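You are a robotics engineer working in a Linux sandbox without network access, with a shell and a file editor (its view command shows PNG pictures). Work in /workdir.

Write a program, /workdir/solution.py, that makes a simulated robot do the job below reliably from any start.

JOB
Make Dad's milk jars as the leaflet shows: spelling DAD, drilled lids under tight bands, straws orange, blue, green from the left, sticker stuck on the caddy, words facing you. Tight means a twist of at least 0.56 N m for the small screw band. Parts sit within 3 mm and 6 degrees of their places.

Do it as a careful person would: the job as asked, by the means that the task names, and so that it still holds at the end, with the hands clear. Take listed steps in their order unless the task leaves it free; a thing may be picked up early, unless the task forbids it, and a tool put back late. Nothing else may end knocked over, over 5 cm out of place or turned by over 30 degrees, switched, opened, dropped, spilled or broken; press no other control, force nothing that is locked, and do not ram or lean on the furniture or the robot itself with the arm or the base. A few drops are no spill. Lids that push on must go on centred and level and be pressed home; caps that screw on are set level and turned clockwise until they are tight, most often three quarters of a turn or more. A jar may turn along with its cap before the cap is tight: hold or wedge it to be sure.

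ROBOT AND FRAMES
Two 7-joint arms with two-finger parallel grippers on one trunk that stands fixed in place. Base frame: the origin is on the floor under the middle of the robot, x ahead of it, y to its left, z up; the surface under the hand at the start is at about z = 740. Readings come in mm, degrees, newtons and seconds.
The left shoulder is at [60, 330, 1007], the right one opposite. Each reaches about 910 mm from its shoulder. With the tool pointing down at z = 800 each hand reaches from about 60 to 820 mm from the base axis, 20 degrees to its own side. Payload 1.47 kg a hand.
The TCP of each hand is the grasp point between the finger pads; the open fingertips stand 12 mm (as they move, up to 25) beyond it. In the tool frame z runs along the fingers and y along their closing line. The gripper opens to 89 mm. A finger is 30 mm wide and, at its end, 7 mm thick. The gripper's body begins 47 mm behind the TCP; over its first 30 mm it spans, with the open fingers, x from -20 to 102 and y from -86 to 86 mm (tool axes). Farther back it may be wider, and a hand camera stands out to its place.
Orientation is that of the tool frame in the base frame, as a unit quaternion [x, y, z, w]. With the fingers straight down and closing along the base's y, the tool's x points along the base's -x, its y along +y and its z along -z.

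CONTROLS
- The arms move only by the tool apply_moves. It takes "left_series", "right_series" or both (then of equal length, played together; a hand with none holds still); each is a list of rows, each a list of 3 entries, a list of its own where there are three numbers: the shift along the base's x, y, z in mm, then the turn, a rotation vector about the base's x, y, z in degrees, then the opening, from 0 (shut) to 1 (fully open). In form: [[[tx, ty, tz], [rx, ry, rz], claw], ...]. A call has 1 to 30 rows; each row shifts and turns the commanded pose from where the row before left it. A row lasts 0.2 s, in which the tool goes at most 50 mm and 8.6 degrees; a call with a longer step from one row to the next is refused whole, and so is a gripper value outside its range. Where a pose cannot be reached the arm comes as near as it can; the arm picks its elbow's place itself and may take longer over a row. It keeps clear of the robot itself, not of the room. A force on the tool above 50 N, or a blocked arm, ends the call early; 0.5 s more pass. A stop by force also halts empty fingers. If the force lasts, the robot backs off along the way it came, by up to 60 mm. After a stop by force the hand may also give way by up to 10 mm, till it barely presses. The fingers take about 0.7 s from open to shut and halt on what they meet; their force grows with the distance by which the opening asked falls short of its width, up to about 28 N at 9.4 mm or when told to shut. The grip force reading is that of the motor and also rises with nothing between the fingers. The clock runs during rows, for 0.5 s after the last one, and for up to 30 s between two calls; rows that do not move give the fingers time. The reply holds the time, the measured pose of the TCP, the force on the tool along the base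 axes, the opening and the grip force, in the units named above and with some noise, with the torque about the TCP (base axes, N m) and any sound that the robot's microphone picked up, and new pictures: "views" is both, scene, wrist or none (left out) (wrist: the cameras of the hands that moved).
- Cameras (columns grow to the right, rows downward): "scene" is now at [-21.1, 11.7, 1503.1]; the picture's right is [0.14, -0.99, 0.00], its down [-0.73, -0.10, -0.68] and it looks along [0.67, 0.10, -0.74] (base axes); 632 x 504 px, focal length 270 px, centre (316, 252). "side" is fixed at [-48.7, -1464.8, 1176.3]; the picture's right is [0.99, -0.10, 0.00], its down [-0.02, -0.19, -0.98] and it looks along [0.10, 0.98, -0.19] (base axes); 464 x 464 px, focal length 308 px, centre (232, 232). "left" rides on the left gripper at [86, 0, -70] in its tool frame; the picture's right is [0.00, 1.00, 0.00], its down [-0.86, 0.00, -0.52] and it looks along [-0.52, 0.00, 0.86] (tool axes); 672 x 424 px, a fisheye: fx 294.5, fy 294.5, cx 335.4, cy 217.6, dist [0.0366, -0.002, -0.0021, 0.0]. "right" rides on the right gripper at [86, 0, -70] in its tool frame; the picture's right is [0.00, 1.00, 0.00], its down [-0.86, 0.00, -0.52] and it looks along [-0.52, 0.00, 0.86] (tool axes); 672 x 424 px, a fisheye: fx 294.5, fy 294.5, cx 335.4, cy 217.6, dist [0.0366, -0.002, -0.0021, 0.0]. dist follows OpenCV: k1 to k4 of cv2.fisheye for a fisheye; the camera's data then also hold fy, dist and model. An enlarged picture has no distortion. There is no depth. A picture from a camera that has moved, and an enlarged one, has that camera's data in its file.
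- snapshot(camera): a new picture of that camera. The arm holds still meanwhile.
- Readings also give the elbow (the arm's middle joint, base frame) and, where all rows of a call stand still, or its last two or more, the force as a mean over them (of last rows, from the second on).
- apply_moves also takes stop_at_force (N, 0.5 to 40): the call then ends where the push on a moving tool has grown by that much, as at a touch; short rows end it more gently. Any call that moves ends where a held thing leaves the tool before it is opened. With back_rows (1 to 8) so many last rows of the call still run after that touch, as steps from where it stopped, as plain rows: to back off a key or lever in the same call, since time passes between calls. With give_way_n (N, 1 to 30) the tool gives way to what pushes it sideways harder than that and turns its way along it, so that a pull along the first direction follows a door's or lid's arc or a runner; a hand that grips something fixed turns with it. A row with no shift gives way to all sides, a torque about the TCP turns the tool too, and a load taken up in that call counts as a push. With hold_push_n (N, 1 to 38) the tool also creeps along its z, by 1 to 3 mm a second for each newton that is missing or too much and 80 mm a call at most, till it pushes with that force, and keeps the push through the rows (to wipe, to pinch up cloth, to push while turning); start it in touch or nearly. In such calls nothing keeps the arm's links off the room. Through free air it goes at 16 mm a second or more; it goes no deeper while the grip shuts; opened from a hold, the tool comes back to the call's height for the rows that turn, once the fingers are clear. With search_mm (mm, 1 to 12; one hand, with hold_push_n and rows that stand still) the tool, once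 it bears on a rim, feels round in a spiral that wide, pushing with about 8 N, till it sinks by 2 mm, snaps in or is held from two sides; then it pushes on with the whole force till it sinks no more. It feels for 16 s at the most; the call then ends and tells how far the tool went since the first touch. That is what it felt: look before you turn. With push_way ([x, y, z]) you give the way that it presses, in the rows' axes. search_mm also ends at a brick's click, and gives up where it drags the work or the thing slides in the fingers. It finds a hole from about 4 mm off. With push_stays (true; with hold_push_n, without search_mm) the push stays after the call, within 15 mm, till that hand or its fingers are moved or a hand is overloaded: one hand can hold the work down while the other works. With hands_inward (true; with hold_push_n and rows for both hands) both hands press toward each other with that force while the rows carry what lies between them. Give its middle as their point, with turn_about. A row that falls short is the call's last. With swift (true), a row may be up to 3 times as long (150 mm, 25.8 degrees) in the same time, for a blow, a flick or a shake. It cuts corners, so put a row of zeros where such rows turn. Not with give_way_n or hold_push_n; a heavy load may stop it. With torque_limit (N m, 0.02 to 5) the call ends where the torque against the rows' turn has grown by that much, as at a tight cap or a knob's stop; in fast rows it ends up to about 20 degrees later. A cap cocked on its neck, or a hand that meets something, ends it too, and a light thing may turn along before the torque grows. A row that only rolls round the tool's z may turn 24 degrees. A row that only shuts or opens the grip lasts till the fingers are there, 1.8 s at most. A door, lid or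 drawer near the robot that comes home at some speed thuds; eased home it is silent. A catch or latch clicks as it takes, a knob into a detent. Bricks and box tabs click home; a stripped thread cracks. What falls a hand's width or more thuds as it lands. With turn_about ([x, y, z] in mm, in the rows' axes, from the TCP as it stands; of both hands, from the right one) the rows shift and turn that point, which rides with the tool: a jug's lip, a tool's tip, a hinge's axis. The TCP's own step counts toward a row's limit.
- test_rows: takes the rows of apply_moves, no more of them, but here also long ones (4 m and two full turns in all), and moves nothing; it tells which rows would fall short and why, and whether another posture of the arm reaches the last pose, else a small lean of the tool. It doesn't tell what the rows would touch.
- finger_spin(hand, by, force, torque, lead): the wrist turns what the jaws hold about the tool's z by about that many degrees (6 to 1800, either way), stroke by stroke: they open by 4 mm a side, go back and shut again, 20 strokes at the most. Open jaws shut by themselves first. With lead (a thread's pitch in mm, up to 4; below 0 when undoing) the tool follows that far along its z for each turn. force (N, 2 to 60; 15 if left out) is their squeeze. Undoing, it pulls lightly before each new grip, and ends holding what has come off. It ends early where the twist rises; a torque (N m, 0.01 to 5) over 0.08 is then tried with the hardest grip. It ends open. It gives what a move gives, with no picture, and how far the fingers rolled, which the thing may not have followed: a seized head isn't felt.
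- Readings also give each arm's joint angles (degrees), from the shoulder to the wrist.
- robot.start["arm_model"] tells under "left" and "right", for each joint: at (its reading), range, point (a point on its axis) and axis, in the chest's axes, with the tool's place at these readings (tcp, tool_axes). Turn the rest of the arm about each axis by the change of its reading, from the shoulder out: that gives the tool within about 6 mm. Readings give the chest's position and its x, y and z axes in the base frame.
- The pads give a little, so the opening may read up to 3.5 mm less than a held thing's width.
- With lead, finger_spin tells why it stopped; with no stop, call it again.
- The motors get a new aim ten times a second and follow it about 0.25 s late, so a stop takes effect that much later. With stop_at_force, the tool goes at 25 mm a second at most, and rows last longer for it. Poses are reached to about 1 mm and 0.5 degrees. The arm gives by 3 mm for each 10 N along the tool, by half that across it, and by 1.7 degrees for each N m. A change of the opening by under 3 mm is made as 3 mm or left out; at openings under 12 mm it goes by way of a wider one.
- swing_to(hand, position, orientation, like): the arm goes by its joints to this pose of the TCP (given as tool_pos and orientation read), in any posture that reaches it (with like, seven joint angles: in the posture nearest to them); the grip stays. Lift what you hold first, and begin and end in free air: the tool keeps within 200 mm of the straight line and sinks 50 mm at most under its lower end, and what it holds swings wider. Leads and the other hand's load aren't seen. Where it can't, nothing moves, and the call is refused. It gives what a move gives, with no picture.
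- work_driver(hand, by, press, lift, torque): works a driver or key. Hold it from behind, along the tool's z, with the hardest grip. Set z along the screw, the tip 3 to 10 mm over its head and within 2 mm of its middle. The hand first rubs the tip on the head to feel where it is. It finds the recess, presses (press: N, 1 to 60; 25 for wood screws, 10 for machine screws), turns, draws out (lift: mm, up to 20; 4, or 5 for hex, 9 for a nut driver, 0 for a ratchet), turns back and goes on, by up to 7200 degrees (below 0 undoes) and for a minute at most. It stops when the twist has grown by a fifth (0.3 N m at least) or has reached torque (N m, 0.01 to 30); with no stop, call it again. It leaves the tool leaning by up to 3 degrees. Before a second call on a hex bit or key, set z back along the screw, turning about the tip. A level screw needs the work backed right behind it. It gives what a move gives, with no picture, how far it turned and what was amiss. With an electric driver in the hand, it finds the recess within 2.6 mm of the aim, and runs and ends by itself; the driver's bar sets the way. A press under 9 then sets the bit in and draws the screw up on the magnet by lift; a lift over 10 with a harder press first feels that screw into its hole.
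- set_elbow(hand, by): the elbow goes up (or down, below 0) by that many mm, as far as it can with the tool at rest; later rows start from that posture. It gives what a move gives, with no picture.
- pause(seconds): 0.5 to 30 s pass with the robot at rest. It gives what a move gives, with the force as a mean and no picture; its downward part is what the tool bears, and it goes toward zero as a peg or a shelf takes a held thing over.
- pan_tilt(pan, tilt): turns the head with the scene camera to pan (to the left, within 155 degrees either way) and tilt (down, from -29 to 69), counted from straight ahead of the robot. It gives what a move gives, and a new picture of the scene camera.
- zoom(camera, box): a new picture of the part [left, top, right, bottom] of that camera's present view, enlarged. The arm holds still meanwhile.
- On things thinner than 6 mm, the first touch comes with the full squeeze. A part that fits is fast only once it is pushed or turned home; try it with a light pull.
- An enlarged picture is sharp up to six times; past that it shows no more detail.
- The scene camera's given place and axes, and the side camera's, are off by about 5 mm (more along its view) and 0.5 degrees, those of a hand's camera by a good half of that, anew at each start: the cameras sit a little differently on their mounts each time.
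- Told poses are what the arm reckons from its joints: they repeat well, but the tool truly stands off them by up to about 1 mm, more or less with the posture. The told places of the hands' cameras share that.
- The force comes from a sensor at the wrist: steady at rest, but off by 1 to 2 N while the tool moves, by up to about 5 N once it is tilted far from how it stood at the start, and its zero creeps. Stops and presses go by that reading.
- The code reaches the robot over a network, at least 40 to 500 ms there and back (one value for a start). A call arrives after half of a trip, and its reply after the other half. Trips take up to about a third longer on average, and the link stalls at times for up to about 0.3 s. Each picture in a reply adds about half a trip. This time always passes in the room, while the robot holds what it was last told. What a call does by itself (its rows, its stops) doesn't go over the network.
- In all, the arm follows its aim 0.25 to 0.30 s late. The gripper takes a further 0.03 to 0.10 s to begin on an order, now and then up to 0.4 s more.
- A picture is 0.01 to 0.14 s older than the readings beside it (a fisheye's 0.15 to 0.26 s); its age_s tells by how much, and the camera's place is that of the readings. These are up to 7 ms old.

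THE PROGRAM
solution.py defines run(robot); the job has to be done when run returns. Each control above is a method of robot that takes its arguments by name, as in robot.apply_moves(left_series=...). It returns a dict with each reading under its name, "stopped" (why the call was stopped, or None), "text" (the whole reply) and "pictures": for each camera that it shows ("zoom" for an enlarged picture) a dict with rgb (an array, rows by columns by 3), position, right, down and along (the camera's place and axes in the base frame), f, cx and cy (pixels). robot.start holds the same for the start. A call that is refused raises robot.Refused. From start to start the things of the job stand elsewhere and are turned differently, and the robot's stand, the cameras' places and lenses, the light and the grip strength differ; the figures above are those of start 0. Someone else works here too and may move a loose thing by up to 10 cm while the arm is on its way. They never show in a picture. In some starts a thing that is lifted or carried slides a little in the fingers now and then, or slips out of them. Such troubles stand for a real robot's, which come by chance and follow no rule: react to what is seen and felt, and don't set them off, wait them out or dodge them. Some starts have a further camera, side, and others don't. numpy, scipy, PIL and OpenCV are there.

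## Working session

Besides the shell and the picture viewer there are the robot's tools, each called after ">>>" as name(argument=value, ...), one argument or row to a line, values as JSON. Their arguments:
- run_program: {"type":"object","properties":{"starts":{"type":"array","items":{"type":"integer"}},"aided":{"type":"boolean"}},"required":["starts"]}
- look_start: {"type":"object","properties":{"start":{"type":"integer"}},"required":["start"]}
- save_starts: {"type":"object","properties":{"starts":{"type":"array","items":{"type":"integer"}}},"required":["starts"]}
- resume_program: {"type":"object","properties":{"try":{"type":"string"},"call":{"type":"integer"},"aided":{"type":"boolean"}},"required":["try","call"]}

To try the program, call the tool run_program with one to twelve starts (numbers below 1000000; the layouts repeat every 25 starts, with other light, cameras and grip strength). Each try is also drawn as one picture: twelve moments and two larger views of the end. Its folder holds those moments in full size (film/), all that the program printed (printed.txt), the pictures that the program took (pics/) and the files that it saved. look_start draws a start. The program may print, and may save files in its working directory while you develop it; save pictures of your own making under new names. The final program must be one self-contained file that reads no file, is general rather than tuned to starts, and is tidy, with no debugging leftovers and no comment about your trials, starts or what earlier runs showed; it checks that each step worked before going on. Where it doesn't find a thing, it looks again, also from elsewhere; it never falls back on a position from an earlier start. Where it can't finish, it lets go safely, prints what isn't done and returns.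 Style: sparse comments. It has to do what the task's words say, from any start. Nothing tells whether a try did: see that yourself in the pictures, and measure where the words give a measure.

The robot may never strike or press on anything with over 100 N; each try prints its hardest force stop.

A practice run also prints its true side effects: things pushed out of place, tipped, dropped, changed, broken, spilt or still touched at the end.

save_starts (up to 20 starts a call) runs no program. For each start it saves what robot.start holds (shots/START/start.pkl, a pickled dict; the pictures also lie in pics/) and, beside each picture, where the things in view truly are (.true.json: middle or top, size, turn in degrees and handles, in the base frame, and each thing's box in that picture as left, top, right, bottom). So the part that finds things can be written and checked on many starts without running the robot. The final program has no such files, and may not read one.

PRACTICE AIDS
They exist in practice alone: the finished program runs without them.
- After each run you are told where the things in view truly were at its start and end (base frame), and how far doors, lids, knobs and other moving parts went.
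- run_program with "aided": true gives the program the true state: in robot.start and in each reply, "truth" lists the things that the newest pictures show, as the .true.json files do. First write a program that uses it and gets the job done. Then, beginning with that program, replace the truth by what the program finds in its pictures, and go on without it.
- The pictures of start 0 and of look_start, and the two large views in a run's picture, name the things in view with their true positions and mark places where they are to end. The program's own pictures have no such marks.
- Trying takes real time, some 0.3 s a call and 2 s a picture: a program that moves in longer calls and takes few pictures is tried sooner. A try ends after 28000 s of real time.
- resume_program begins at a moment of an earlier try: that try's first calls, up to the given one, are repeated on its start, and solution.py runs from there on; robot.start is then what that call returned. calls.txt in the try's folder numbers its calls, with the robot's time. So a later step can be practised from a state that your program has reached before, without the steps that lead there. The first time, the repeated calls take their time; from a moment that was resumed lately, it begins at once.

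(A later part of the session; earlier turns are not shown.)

```bash
cd /workdir; grep -h 'lay_sticker\|press_sticker' runs/057_start226/say.txt | cut -c1-210; grep 'place_jar' runs/057_start227/moves.txt | awk -F'#' '{print $2}' | awk '$1>195 && $1<300' | cut -c1-220 | grep -v 'zoom' | head -90
```

```text
#47 88s lay_sticker.peel_sticker.examine.see sticker 0.86 [ 571.04 -259.12  786.25] yaw -90.0 tilt 0.0 true [570.0, -260.0] yaw -90 tilt 0 z [786.0, 787.0]
#52 96s lay_sticker.peel_sticker.confirm.see sticker 0.51 [ 571.15 -259.15  785.75] yaw -90.0 tilt 0.0 true [570.0, -260.0] yaw -90 tilt 0 z [786.0, 787.0]
#57 112s    lay_sticker.peel_sticker left [571.2, -175.4, 774.9] F [0.4, -0.3, 0.4] T [0.01, 0.02, -0.01] gap 0.0 stopped in row 8 (left hand): the force on the tool changed by as much
#58 132s    lay_sticker.peel_sticker left [570.7, -175.1, 774.8] F [-2.2, 1.5, 20.3] T [0.03, 0.09, -0.03] gap 0.0 
#59 134s lay_sticker.peel_sticker.confirm.see sticker 0.52 [ 571.19 -259.16  785.64] yaw -90.0 tilt 0.0 true [570.0, -260.0] yaw -90 tilt 0 z [786.0, 787.0]
#62 166s    lay_sticker.peel_sticker right [540.6, -253.0, 796.7] F [0.4, -0.1, 0.0] T [0.0, 0.03, 0.01] gap 23.6 
#75 278s lay_sticker.confirm_caddy.confirm.see caddy 0.85 [426.43  -5.15 774.37] yaw 0.0 tilt 0.0 true [427.0, -6.0] yaw -90 tilt 0 z [740.0, 774.0]
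#77 281s lay_sticker.see sticker 0.72 [391.68  -6.89 792.56] yaw -91.8 tilt 20.3 true [391.0, -8.0] yaw -91 tilt 22 z [784.0, 800.0]
#86 293s lay_sticker.see sticker 0.74 [394.4   -5.36 784.7 ] yaw -90.0 tilt 22.0 true [394.0, -6.0] yaw -89 tilt 22 z [777.0, 793.0]
#93 302s lay_sticker.see sticker 0.74 [394.47  -5.36 784.65] yaw -90.0 tilt 22.2 true [395.0, -6.0] yaw -89 tilt 22 z [777.0, 793.0]
#99 315s    lay_sticker left [369.1, 2.0, 811.1] F [0.0, 0.2, 0.0] T [-0.04, 0.0, 0.02] gap 38.8 
#100 321s    lay_sticker left [373.5, 2.4, 808.8] F [-0.9, 0.0, 0.7] T [0.02, -0.05, 0.0] gap 38.8 stopped in row 14 (left hand): the force on the tool changed by as muc
#114 347s    press_sticker left [392.0, -5.7, 799.2] F [-0.3, 0.2, 0.9] T [0.0, -0.04, 0.0] gap 0.0 stopped in row 6 (left hand): the force on the tool changed by as much
#115 351s    press_sticker left [391.7, -5.7, 798.9] F [-5.5, 6.0, 27.5] T [0.13, 0.16, -0.03] gap 0.0 
#119 357s    press_sticker left [393.3, 22.3, 799.3] F [-0.2, 0.2, 0.5] T [-0.03, -0.03, -0.01] gap 0.0 stopped in row 6 (left hand): the force on the tool changed by as much
#120 362s    press_sticker left [393.0, 22.4, 798.8] F [-4.6, 4.6, 26.1] T [0.05, 0.17, 0.04] gap 0.0 
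#124 368s    press_sticker left [392.7, -33.3, 799.1] F [-0.4, 0.1, 0.5] T [0.0, -0.05, 0.0] gap 0.0 stopped in row 6 (left hand): the force on the tool changed by as much
#125 373s    press_sticker left [392.5, -33.2, 798.6] F [-6.4, 7.1, 31.2] T [0.19, 0.15, -0.01] gap 0.0 
#130 380s press_sticker.confirm_caddy.confirm.see caddy 0.88 [426.15  -5.35 774.16] yaw 0.0 tilt 0.0 true [427.0, -6.0] yaw -90 tilt 0 z [740.0, 774.0]
#131 382s press_sticker.see sticker 0.83 [396.36  -5.73 774.13] yaw -90.7 tilt 0.0 true [396.0, -7.0] yaw -91 tilt 0 z [774.0, 775.0]
197 290.7 place_jar.look_down apply_moves l n11 d[ 19.74 -87.69   2.45] r[ -0.31  -0.32 -57.99] g88.8  -> [609.7, 157.0, 887.7] F [0.3, -0.1, 0.2] T [0.03, 0.04, 0.0] g 88.7 j [ 12  25   7  98  -3  58 112] 
198 291.8 place_jar.look_down.see pause l  {'seconds': 0.5} -> [609.6, 157.2, 887.7] F [0.5, -0.1, 0.1] T [0.02, 0.06, -0.01] g 88.7 j [ 12  25   7  98  -3  58 112] 
200 293.6 place_jar apply_moves l n3 d[ -2.31  78.48 -12.7 ] r[ 0.16  0.   -0.  ] g69.0  -> [607.2, 236.9, 874.4] F [0.3, 0.4, 0.0] T [0.0, 0.04, -0.01] g 68.8 j [  6  22   4 104  -2  54 103] 
201 294.7 place_jar pause l  {'seconds': 0.5} -> [607.4, 236.1, 874.9] F [0.3, -0.4, 0.2] T [0.07, 0.03, 0.0] g 68.8 j [  6  22   4 104  -2  54 104] 
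203 299.2 place_jar apply_moves l n18 d[  0.    0.  -58.9] r[0. 0. 0.] g69.0 {'stop_at_force': 5} -> [606.9, 236.0, 815.3] F [0.5, -0.2, 0.2] T [0.05, 0.07, 0.01] g 68.8 j [  6  27   4 107  -3  46 104] 
204 300.3 place_jar.__init__ pause l  {'seconds': 0.5} -> [607.0, 236.0, 815.6] F [0.4, -0.3, 0.3] T [0.06, 0.05, 0.0] g 68.8 j [  6  27   4 107  -3  46 104] 
205 301.9 place_jar.__init__ apply_moves l n1 d[0. 0. 0.] r[0. 0. 0.] g0.0  -> [607.0, 236.1, 815.6] F [0.8, -0.2, 0.1] T [0.07, -0.03, -0.01] g 54.4 j [  6  27   4 107  -3  46 104] 
206 303.0 place_jar.bring apply_moves l n2 d[ 0.27  0.01 18.  ] r[-0.  0. -0.] g0.0  -> [607.4, 236.2, 833.8] F [0.4, 0.0, -2.4] T [0.01, 0.05, 0.0] g 54.4 j [  6  25   4 106  -2  48 104] 
207 304.1 place_jar.bring pause l  {'seconds': 0.5} -> [607.4, 236.2, 833.6] F [0.2, -0.2, -2.2] T [0.05, 0.02, -0.01] g 54.4 j [  6  25   4 106  -2  48 104] 
208 307.3 place_jar.carry apply_moves l n13 d[-167.41   -0.16   -0.  ] r[-0.16 -0.   -0.  ] g0.0 {'stop_at_force': 2} -> [554.8, 236.1, 834.9] F [-0.3, -0.5, 0.4] T [0.03, 0.03, 0.01] g 55.6 j [  7  16   4 119  -2  44 10
209 308.4 place_jar.carry.weigh.weight pause l  {'seconds': 0.5} -> [555.1, 236.2, 835.6] F [-2.0, 0.1, 4.3] T [0.02, 0.03, 0.0] g 53.3 j [  7  16   4 119  -2  44 104] 
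220 323.2 place_jar.next_jar.visit_caddy swing_to l  {'hand': 'left', 'position': [396.4, -2.9555555555555557, 960.0]} -> [396.2, -2.9, 959.8] F [0.2, -0.1, 0.0] T [0.03, 0.03, -0.01] g 68.8 j [ 42   1   3 117   0  62 13
221 325.1 place_jar.next_jar.visit_caddy apply_moves l n1 d[0. 0. 0.] r[0. 0. 0.] g88.8  -> [396.1, -2.9, 959.7] F [0.2, -0.2, 0.0] T [0.06, 0.02, 0.0] g 88.7 j [ 42   1   3 117   0  62 134] 
222 326.1 place_jar.next_jar.visit_caddy.measure_caddy apply_moves l n2 d[  0.  30. -32.] r[0. 0. 0.] g88.8  -> [396.3, 27.0, 928.4] F [0.0, -0.2, 0.1] T [0.04, -0.01, 0.0] g 88.7 j [ 40  -1   2 124   0  56 132] 
223 327.2 place_jar.next_jar.visit_caddy.measure_caddy.see pause l  {'seconds': 0.5} -> [396.2, 27.2, 928.3] F [0.1, -0.2, 0.1] T [0.05, 0.0, 0.0] g 88.7 j [ 40  -1   2 124   0  56 132] 
225 328.5 place_jar.next_jar.visit_caddy.measure_caddy apply_moves l n1 d[-2.31 -2.46 -0.3 ] r[-0.   -0.16  0.16] g88.8  -> [394.2, 24.9, 927.4] F [0.4, -0.2, 0.1] T [0.05, 0.04, 0.0] g 88.7 j [ 41  -1   2 125   0  56 13
226 329.6 place_jar.next_jar.visit_caddy.measure_caddy.see pause l  {'seconds': 0.5} -> [394.3, 24.8, 927.4] F [0.4, -0.1, 0.1] T [0.04, 0.05, 0.0] g 88.7 j [ 41  -1   2 125   0  56 133] 
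228 332.2 place_jar.next_jar.examine_jar swing_to l  {'hand': 'left', 'position': [514.9973135992083, 235.88783069527122, 960.0]} -> [514.8, 234.6, 960.2] F [0.4, 0.0, -0.1] T [0.02, 0.04, 0.0] g 88.7 j [ 24   0 -12 118 
229 333.5 place_jar.next_jar.examine_jar apply_moves l n3 d[ 27.11   7.67 -75.  ] r[ 0.  0. 10.] g88.8  -> [541.7, 242.9, 884.9] F [-0.2, 0.0, 0.4] T [0.02, -0.01, 0.01] g 88.7 j [ 23  10 -13 120   3  51 157] 
230 334.6 place_jar.next_jar.examine_jar pause l  {'seconds': 0.5} -> [541.9, 242.6, 885.1] F [0.4, -0.4, 0.1] T [0.07, 0.05, 0.01] g 88.7 j [ 23  10 -13 120   3  51 157] 
232 343.6 place_jar.look_down apply_moves l n30 d[ 9.94 52.81  0.89] r[  -0.01   -0.05 -177.36] g88.8  -> [551.3, 296.9, 885.6] F [0.2, -0.3, 0.0] T [0.07, 0.01, 0.01] g 88.7 j [  4  10  -1 119   0  51 -24] 
233 347.3 place_jar.look_down apply_moves l n15 d[ 3.48 18.48  0.31] r[ -0.02   0.02 -62.08] g88.8  -> [554.8, 315.4, 885.0] F [0.2, -0.2, 0.0] T [0.04, 0.02, 0.01] g 88.7 j [ -2  10   4 119  -1  51 -88] 
234 348.4 place_jar.look_down pause l  {'seconds': 0.5} -> [554.8, 315.3, 885.0] F [0.3, -0.2, 0.0] T [0.05, 0.02, 0.01] g 88.7 j [ -2  10   4 119  -1  51 -88] 
236 350.1 place_jar apply_moves l n3 d[  1.14 -79.62 -10.  ] r[ 0.08 -0.08 -0.13] g69.0  -> [556.1, 235.1, 875.1] F [0.3, -0.2, 0.2] T [0.05, 0.03, 0.0] g 68.8 j [  4  13   7 117  -2  50 -78] 
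237 351.2 place_jar pause l  {'seconds': 0.5} -> [556.1, 235.5, 875.2] F [0.4, 0.0, 0.0] T [0.02, 0.05, 0.0] g 68.8 j [  4  13   7 117  -2  50 -78] 
239 355.7 place_jar apply_moves l n18 d[  0.    0.  -59.2] r[0. 0. 0.] g69.0 {'stop_at_force': 5} -> [556.3, 235.9, 816.0] F [0.3, -0.2, 0.0] T [0.05, 0.02, 0.01] g 68.8 j [  4  19   7 120  -3  42 -77] 
240 356.8 place_jar.__init__ pause l  {'seconds': 0.5} -> [556.4, 236.0, 816.2] F [0.2, -0.2, -0.1] T [0.05, 0.01, 0.01] g 68.8 j [  4  19   7 120  -3  42 -77] 
241 358.4 place_jar.__init__ apply_moves l n1 d[0. 0. 0.] r[0. 0. 0.] g0.0  -> [556.3, 236.0, 816.2] F [0.1, -0.2, 0.3] T [0.1, 0.05, 0.0] g 54.4 j [  4  19   7 120  -3  42 -77] 
242 359.5 place_jar.bring apply_moves l n2 d[-0.44  0.   18.  ] r[-0.   -0.   -0.13] g0.0  -> [555.7, 235.9, 834.3] F [0.4, -0.1, -2.2] T [0.04, 0.03, 0.0] g 54.4 j [  4  17   7 119  -3  44 -77] 
243 360.6 place_jar.bring pause l  {'seconds': 0.5} -> [555.8, 235.8, 834.0] F [0.4, -0.2, -2.2] T [0.04, 0.03, 0.0] g 54.4 j [  4  17   7 119  -3  44 -77] 
244 365.9 place_jar.carry apply_moves l n9 d[-115.8     0.19    0.2 ] r[ 0.08 -0.08 -0.13] g0.0 {'stop_at_force': 2} -> [439.9, 236.2, 834.2] F [0.5, -0.1, -2.2] T [0.04, 0.06, 0.0] g 54.4 j [  5  -2   9 144   1  38 -77]
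245 367.0 place_jar.carry.weigh.weight pause l  {'seconds': 0.5} -> [440.2, 236.3, 834.2] F [0.4, -0.1, -2.2] T [0.03, 0.04, 0.0] g 54.4 j [  4  -2   9 144   1  38 -77] 
247 371.2 place_jar.carry apply_moves l n6 d[-59.   -51.38   0.  ] r[0.16 0.   0.9 ] g0.0 {'stop_at_force': 2} -> [380.7, 184.6, 834.3] F [0.4, -0.3, -2.0] T [0.05, 0.05, 0.0] g 54.4 j [ 10  -9  15 151   3  38 -68] 
248 372.2 place_jar.carry.weigh.weight pause l  {'seconds': 0.5} -> [380.8, 184.7, 834.2] F [0.4, 0.0, -2.2] T [0.02, 0.05, 0.0] g 54.4 j [ 10  -9  15 151   3  38 -68] 
250 373.9 place_jar.carry apply_moves l n2 d[ 0.4   0.22 18.  ] r[-0.41  0.08 -0.07] g0.0 {'stop_at_force': 2} -> [381.6, 184.0, 852.2] F [0.4, -0.2, -2.1] T [0.04, 0.04, 0.01] g 54.4 j [ 10 -12  14 150   4  41 -69] 
251 375.1 place_jar.carry.weigh.weight pause l  {'seconds': 0.5} -> [381.4, 184.2, 851.8] F [0.4, -0.2, -2.1] T [0.04, 0.04, 0.0] g 54.4 j [ 10 -12  14 150   4  41 -69] 
253 383.9 place_jar.carry apply_moves l n15 d[   0.63 -189.28    0.4 ] r[ 0.08  0.08 -0.07] g0.0 {'stop_at_force': 2} -> [381.6, -5.0, 851.5] F [0.2, 0.1, -2.1] T [-0.02, 0.01, 0.01] g 54.4 j [ 21   9  26 128  -6  44 -39
254 385.0 place_jar.carry.weigh.weight pause l  {'seconds': 0.5} -> [381.7, -4.9, 851.6] F [0.2, 0.2, -2.1] T [-0.03, 0.01, 0.01] g 54.4 j [ 21   9  26 128  -6  44 -39] 
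257 389.3 place_jar.carry apply_moves l n6 d[73.55 -0.4  -1.62] r[-0.    0.16 -0.09] g0.0 {'stop_at_force': 2} -> [455.5, -5.2, 850.2] F [0.4, 0.0, -2.1] T [0.02, 0.02, 0.0] g 54.4 j [ 19  19  22 115 -10  48 -43] 
258 390.4 place_jar.carry.weigh.weight pause l  {'seconds': 0.5} -> [455.4, -5.3, 850.1] F [0.2, -0.1, -2.2] T [0.03, 0.0, 0.0] g 54.4 j [ 19  19  22 115 -10  48 -43] 
260 391.6 place_jar.seat.bring apply_moves l n1 d[-0.14  0.02 -0.12] r[-0.08  0.24  0.31] g0.0  -> [455.7, -5.3, 850.5] F [0.3, -0.1, -2.1] T [0.02, 0.02, 0.01] g 54.4 j [ 19  19  22 115  -9  49 -43] 
261 392.7 place_jar.seat.bring pause l  {'seconds': 0.5} -> [455.5, -5.3, 850.4] F [-0.1, 0.0, -2.0] T [0.01, -0.04, 0.01] g 54.4 j [ 19  19  22 115  -9  49 -43] 
263 393.8 place_jar.seat.bring apply_moves l n1 d[-0.24  0.02 -5.42] r[-0.08 -0.41 -0.17] g0.0  -> [454.8, -5.4, 845.0] F [0.4, 0.0, -2.1] T [0.01, 0.04, 0.01] g 54.4 j [ 19  19  22 115 -10  47 -42] 
264 394.9 place_jar.seat.bring pause l  {'seconds': 0.5} -> [454.8, -5.3, 845.0] F [0.5, 0.1, -2.0] T [0.0, 0.05, 0.01] g 54.4 j [ 19  19  22 115 -10  47 -42] 
265 395.8 place_jar.seat.bring apply_moves l n1 d[ 0.46  0.02 -0.02] r[0. 0. 0.] g0.0  -> [455.7, -5.4, 844.7] F [0.1, -0.1, -2.1] T [0.01, 0.01, -0.01] g 54.4 j [ 19  19  22 115 -10  47 -42] 
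266 396.9 place_jar.seat.bring pause l  {'seconds': 0.5} -> [455.4, -5.4, 844.4] F [0.4, 0.0, -2.2] T [0.01, 0.04, 0.0] g 54.4 j [ 19  19  22 115 -10  47 -42] 
267 397.7 place_jar.seat.bring apply_moves l n1 d[-0.14  0.12  0.58] r[0. 0. 0.] g0.0  -> [455.4, -5.4, 844.8] F [0.3, 0.0, -2.1] T [0.01, 0.03, 0.01] g 54.4 j [ 19  19  22 115 -10  47 -42] 
268 398.8 place_jar.seat.bring pause l  {'seconds': 0.5} -> [455.4, -5.3, 845.0] F [0.4, -0.1, -2.1] T [0.02, 0.04, 0.0] g 54.4 j [ 19  19  22 115 -10  47 -42] 
269 401.3 place_jar.seat.lower apply_moves l n24 d[  0.     0.   -31.02] r[0. 0. 0.] g0.0 {'stop_at_force': 3} -> [455.2, -5.5, 839.4] F [0.1, -0.1, -2.0] T [0.03, 0.02, 0.01] g 54.4 j [ 20  20  22 116 -10  46 -42] stopp
270 402.1 place_jar.seat apply_moves l n1 d[0. 0. 3.] r[0. 0. 0.] g0.0  -> [455.9, -5.8, 842.0] F [0.1, -0.3, -2.1] T [0.05, -0.01, 0.0] g 54.4 j [ 19  20  22 115 -10  47 -42] 
271 403.0 place_jar.seat.bring apply_moves l n1 d[-0.77  0.98  2.58] r[-0.08  0.08 -0.17] g0.0  -> [454.6, -4.4, 844.4] F [0.3, -0.2, -2.3] T [0.04, 0.03, 0.01] g 54.4 j [ 19  19  22 116 -10  47 -43] 
272 404.1 place_jar.seat.bring pause l  {'seconds': 0.5} -> [454.6, -4.4, 844.8] F [0.3, -0.2, -2.0] T [0.03, 0.03, 0.0] g 54.4 j [ 19  19  22 116 -10  47 -43] 
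273 408.3 place_jar.seat.lower apply_moves l n24 d[  0.     0.   -30.82] r[0. 0. 0.] g0.0 {'stop_at_force': 3} -> [454.2, -4.7, 822.2] F [0.3, -0.1, -1.9] T [0.02, 0.04, 0.0] g 54.4 j [ 20  21  22 116 -11  44 -42] stoppe
274 409.4 place_jar apply_moves l n1 d[0. 0. 0.] r[0. 0. 0.] g70.0  -> [454.2, -4.7, 822.2] F [0.4, 0.1, 0.2] T [-0.01, 0.05, 0.0] g 70.0 j [ 20  21  22 116 -11  44 -42] 
275 410.6 place_jar apply_moves l n3 d[ 0.   0.  67.8] r[0. 0. 0.] g70.0  -> [454.5, -4.4, 890.5] F [0.5, 0.0, 0.0] T [0.01, 0.04, 0.0] g 70.0 j [ 18  15  24 113  -7  54 -45] 
276 411.9 place_jar.jar_at.look_down apply_moves l n3 d[ 0.74 77.1   0.  ] r[0.   0.   0.39] g70.0  -> [455.3, 73.6, 889.3] F [0.4, 0.0, 0.0] T [0.02, 0.03, 0.0] g 70.0 j [ 12   6  21 124  -3  51 -55] 
277 413.0 place_jar.jar_at.look_down.see pause l  {'seconds': 0.5} -> [455.5, 73.1, 889.4] F [0.4, -0.2, 0.2] T [0.03, 0.03, 0.01] g 70.0 j [ 12   6  21 124  -3  51 -54] 
279 416.3 place_jar.next_jar swing_to l  {'hand': 'left', 'position': [300.0, 500.0, 1000.0]} -> [299.8, 500.4, 1000.4] F [0.5, -0.1, 0.0] T [0.03, 0.06, 0.0] g 70.0 j [-36 -36   0 144   1  73  54] 
283 421.9 place_jar.next_jar.examine_jar swing_to l  {'hand': 'left', 'position': [563.2718205207468, 416.768143338433, 960.0]} -> [563.4, 416.7, 959.2] F [0.2, -0.1, 0.1] T [0.03, 0.01, 0.0] g 70.0 j [-13   8   3 108  -
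284 423.1 place_jar.next_jar.examine_jar apply_moves l n3 d[ 25.27   2.84 -75.  ] r[ 0.  0. 10.] g88.8  -> [588.6, 419.3, 885.6] F [0.5, -0.3, 0.2] T [0.03, 0.04, 0.01] g 88.7 j [ -8  17  -2 109   1  54 159] 
285 424.2 place_jar.next_jar.examine_jar pause l  {'seconds': 0.5} -> [588.4, 419.2, 885.3] F [0.4, -0.2, 0.2] T [0.03, 0.04, 0.01] g 88.7 j [ -8  17  -2 109   1  54 159] 
287 432.5 place_jar.look_down apply_moves l n30 d[ 8.26 49.11  1.53] r[   0.1    -0.   -173.97] g88.8  -> [597.4, 468.2, 887.3] F [0.3, -0.3, 0.1] T [0.04, 0.03, -0.01] g 88.7 j [-32  22  20 104  -9  56 -13] 
288 436.7 place_jar.look_down apply_moves l n18 d[ 3.83 22.73  0.71] r[ -0.04  -0.05 -80.52] g88.8  -> [601.2, 491.2, 887.5] F [0.4, 0.0, 0.2] T [0.01, 0.03, 0.0] g 88.7 j [-43  25  31 101 -15  58 -92] 
289 437.8 place_jar.look_down.see pause l  {'seconds': 0.5} -> [601.1, 491.2, 887.6] F [0.2, 0.0, 0.3] T [0.01, 0.0, 0.0] g 88.7 j [-43  25  31 101 -15  58 -92] 
291 439.4 place_jar apply_moves l n3 d[  6.99 -77.83 -12.6 ] r[0.08 0.08 0.14] g69.0  -> [608.1, 414.1, 874.6] F [0.2, 0.2, 0.1] T [-0.01, 0.03, 0.01] g 68.8 j [-38  25  34 104 -17  56 -83] 
292 440.5 place_jar pause l  {'seconds': 0.5} -> [608.3, 413.3, 875.1] F [0.4, -0.1, 0.1] T [0.02, 0.05, 0.0] g 68.8 j [-38  25  34 104 -17  56 -83] 
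294 445.0 place_jar apply_moves l n18 d[  0.    0.  -59.1] r[0. 0. 0.] g69.0 {'stop_at_force': 5} -> [608.2, 413.4, 815.8] F [0.2, -0.2, 0.3] T [0.04, 0.01, 0.01] g 68.8 j [-36  31  31 107 -20  48 -80] 
295 446.1 place_jar.__init__ pause l  {'seconds': 0.5} -> [608.3, 413.4, 816.0] F [0.3, -0.2, 0.2] T [0.04, 0.03, 0.0] g 68.8 j [-36  30  31 107 -20  48 -80] 
296 448.0 place_jar.__init__ apply_moves l n1 d[0. 0. 0.] r[0. 0. 0.] g0.0  -> [608.2, 413.6, 815.9] F [0.1, 0.0, 0.2] T [0.01, 0.0, 0.01] g 54.4 j [-37  30  31 107 -20  48 -80] 
297 449.0 place_jar.bring apply_moves l n2 d[-0.23 -0.02 18.  ] r[-0.   -0.   -0.18] g0.0  -> [608.0, 413.1, 833.7] F [0.3, -0.1, -2.2] T [0.03, 0.03, 0.0] g 54.4 j [-37  29  32 106 -19  50 -82] 
298 450.1 place_jar.bring pause l  {'seconds': 0.5} -> [608.0, 413.3, 833.4] F [0.3, -0.2, -2.3] T [0.03, 0.04, 0.0] g 54.4 j [-37  29  32 106 -19  50 -82] 
299 456.5 place_jar.carry apply_moves l n13 d[-168.      0.07    0.6 ] r[0.16 0.17 0.31] g0.0 {'stop_at_force': 2} -> [478.2, 413.4, 834.6] F [-0.7, 0.2, 0.1] T [0.03, 0.01, -0.01] g 55.6 j [-48   5  36 136  -4  40 -93] 
```

```bash
cd /workdir && ls && ls runs 2>/dev/null | tail -20; wc -l src/*.py; cat mk.sh
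```

```text
__pycache__
b.sh
dev
mk.sh
mont.py
pics
rs.py
runs
shots
solution.py
src
src_old1
src_old2
src_old3
src_old4
src_old5
start0
truth.py
054_start218
054_start219
054_start220
054_start221
054_start222
054_start223
055_start221
056_start221
057_start224
057_start225
057_start226
057_start227
057_start229
057_start232
057_start233
057_start236
057_start242
057_start245
057_start246
057_start247
  323 src/10_core.py
  172 src/20_see.py
  176 src/25_things.py
  764 src/30_job.py
   92 src/80_log.py
 1527 total
#!/bin/bash
# mk.sh final | dev [extra python line ...]
cd /workdir
cat src/10_core.py src/20_see.py src/25_things.py src/30_job.py > solution.py
if [ "$1" = dev ]; then shift; cat src/80_log.py >> solution.py; for l in "$@"; do echo "$l" >> solution.py; done; fi
python3 -m py_compile solution.py
```

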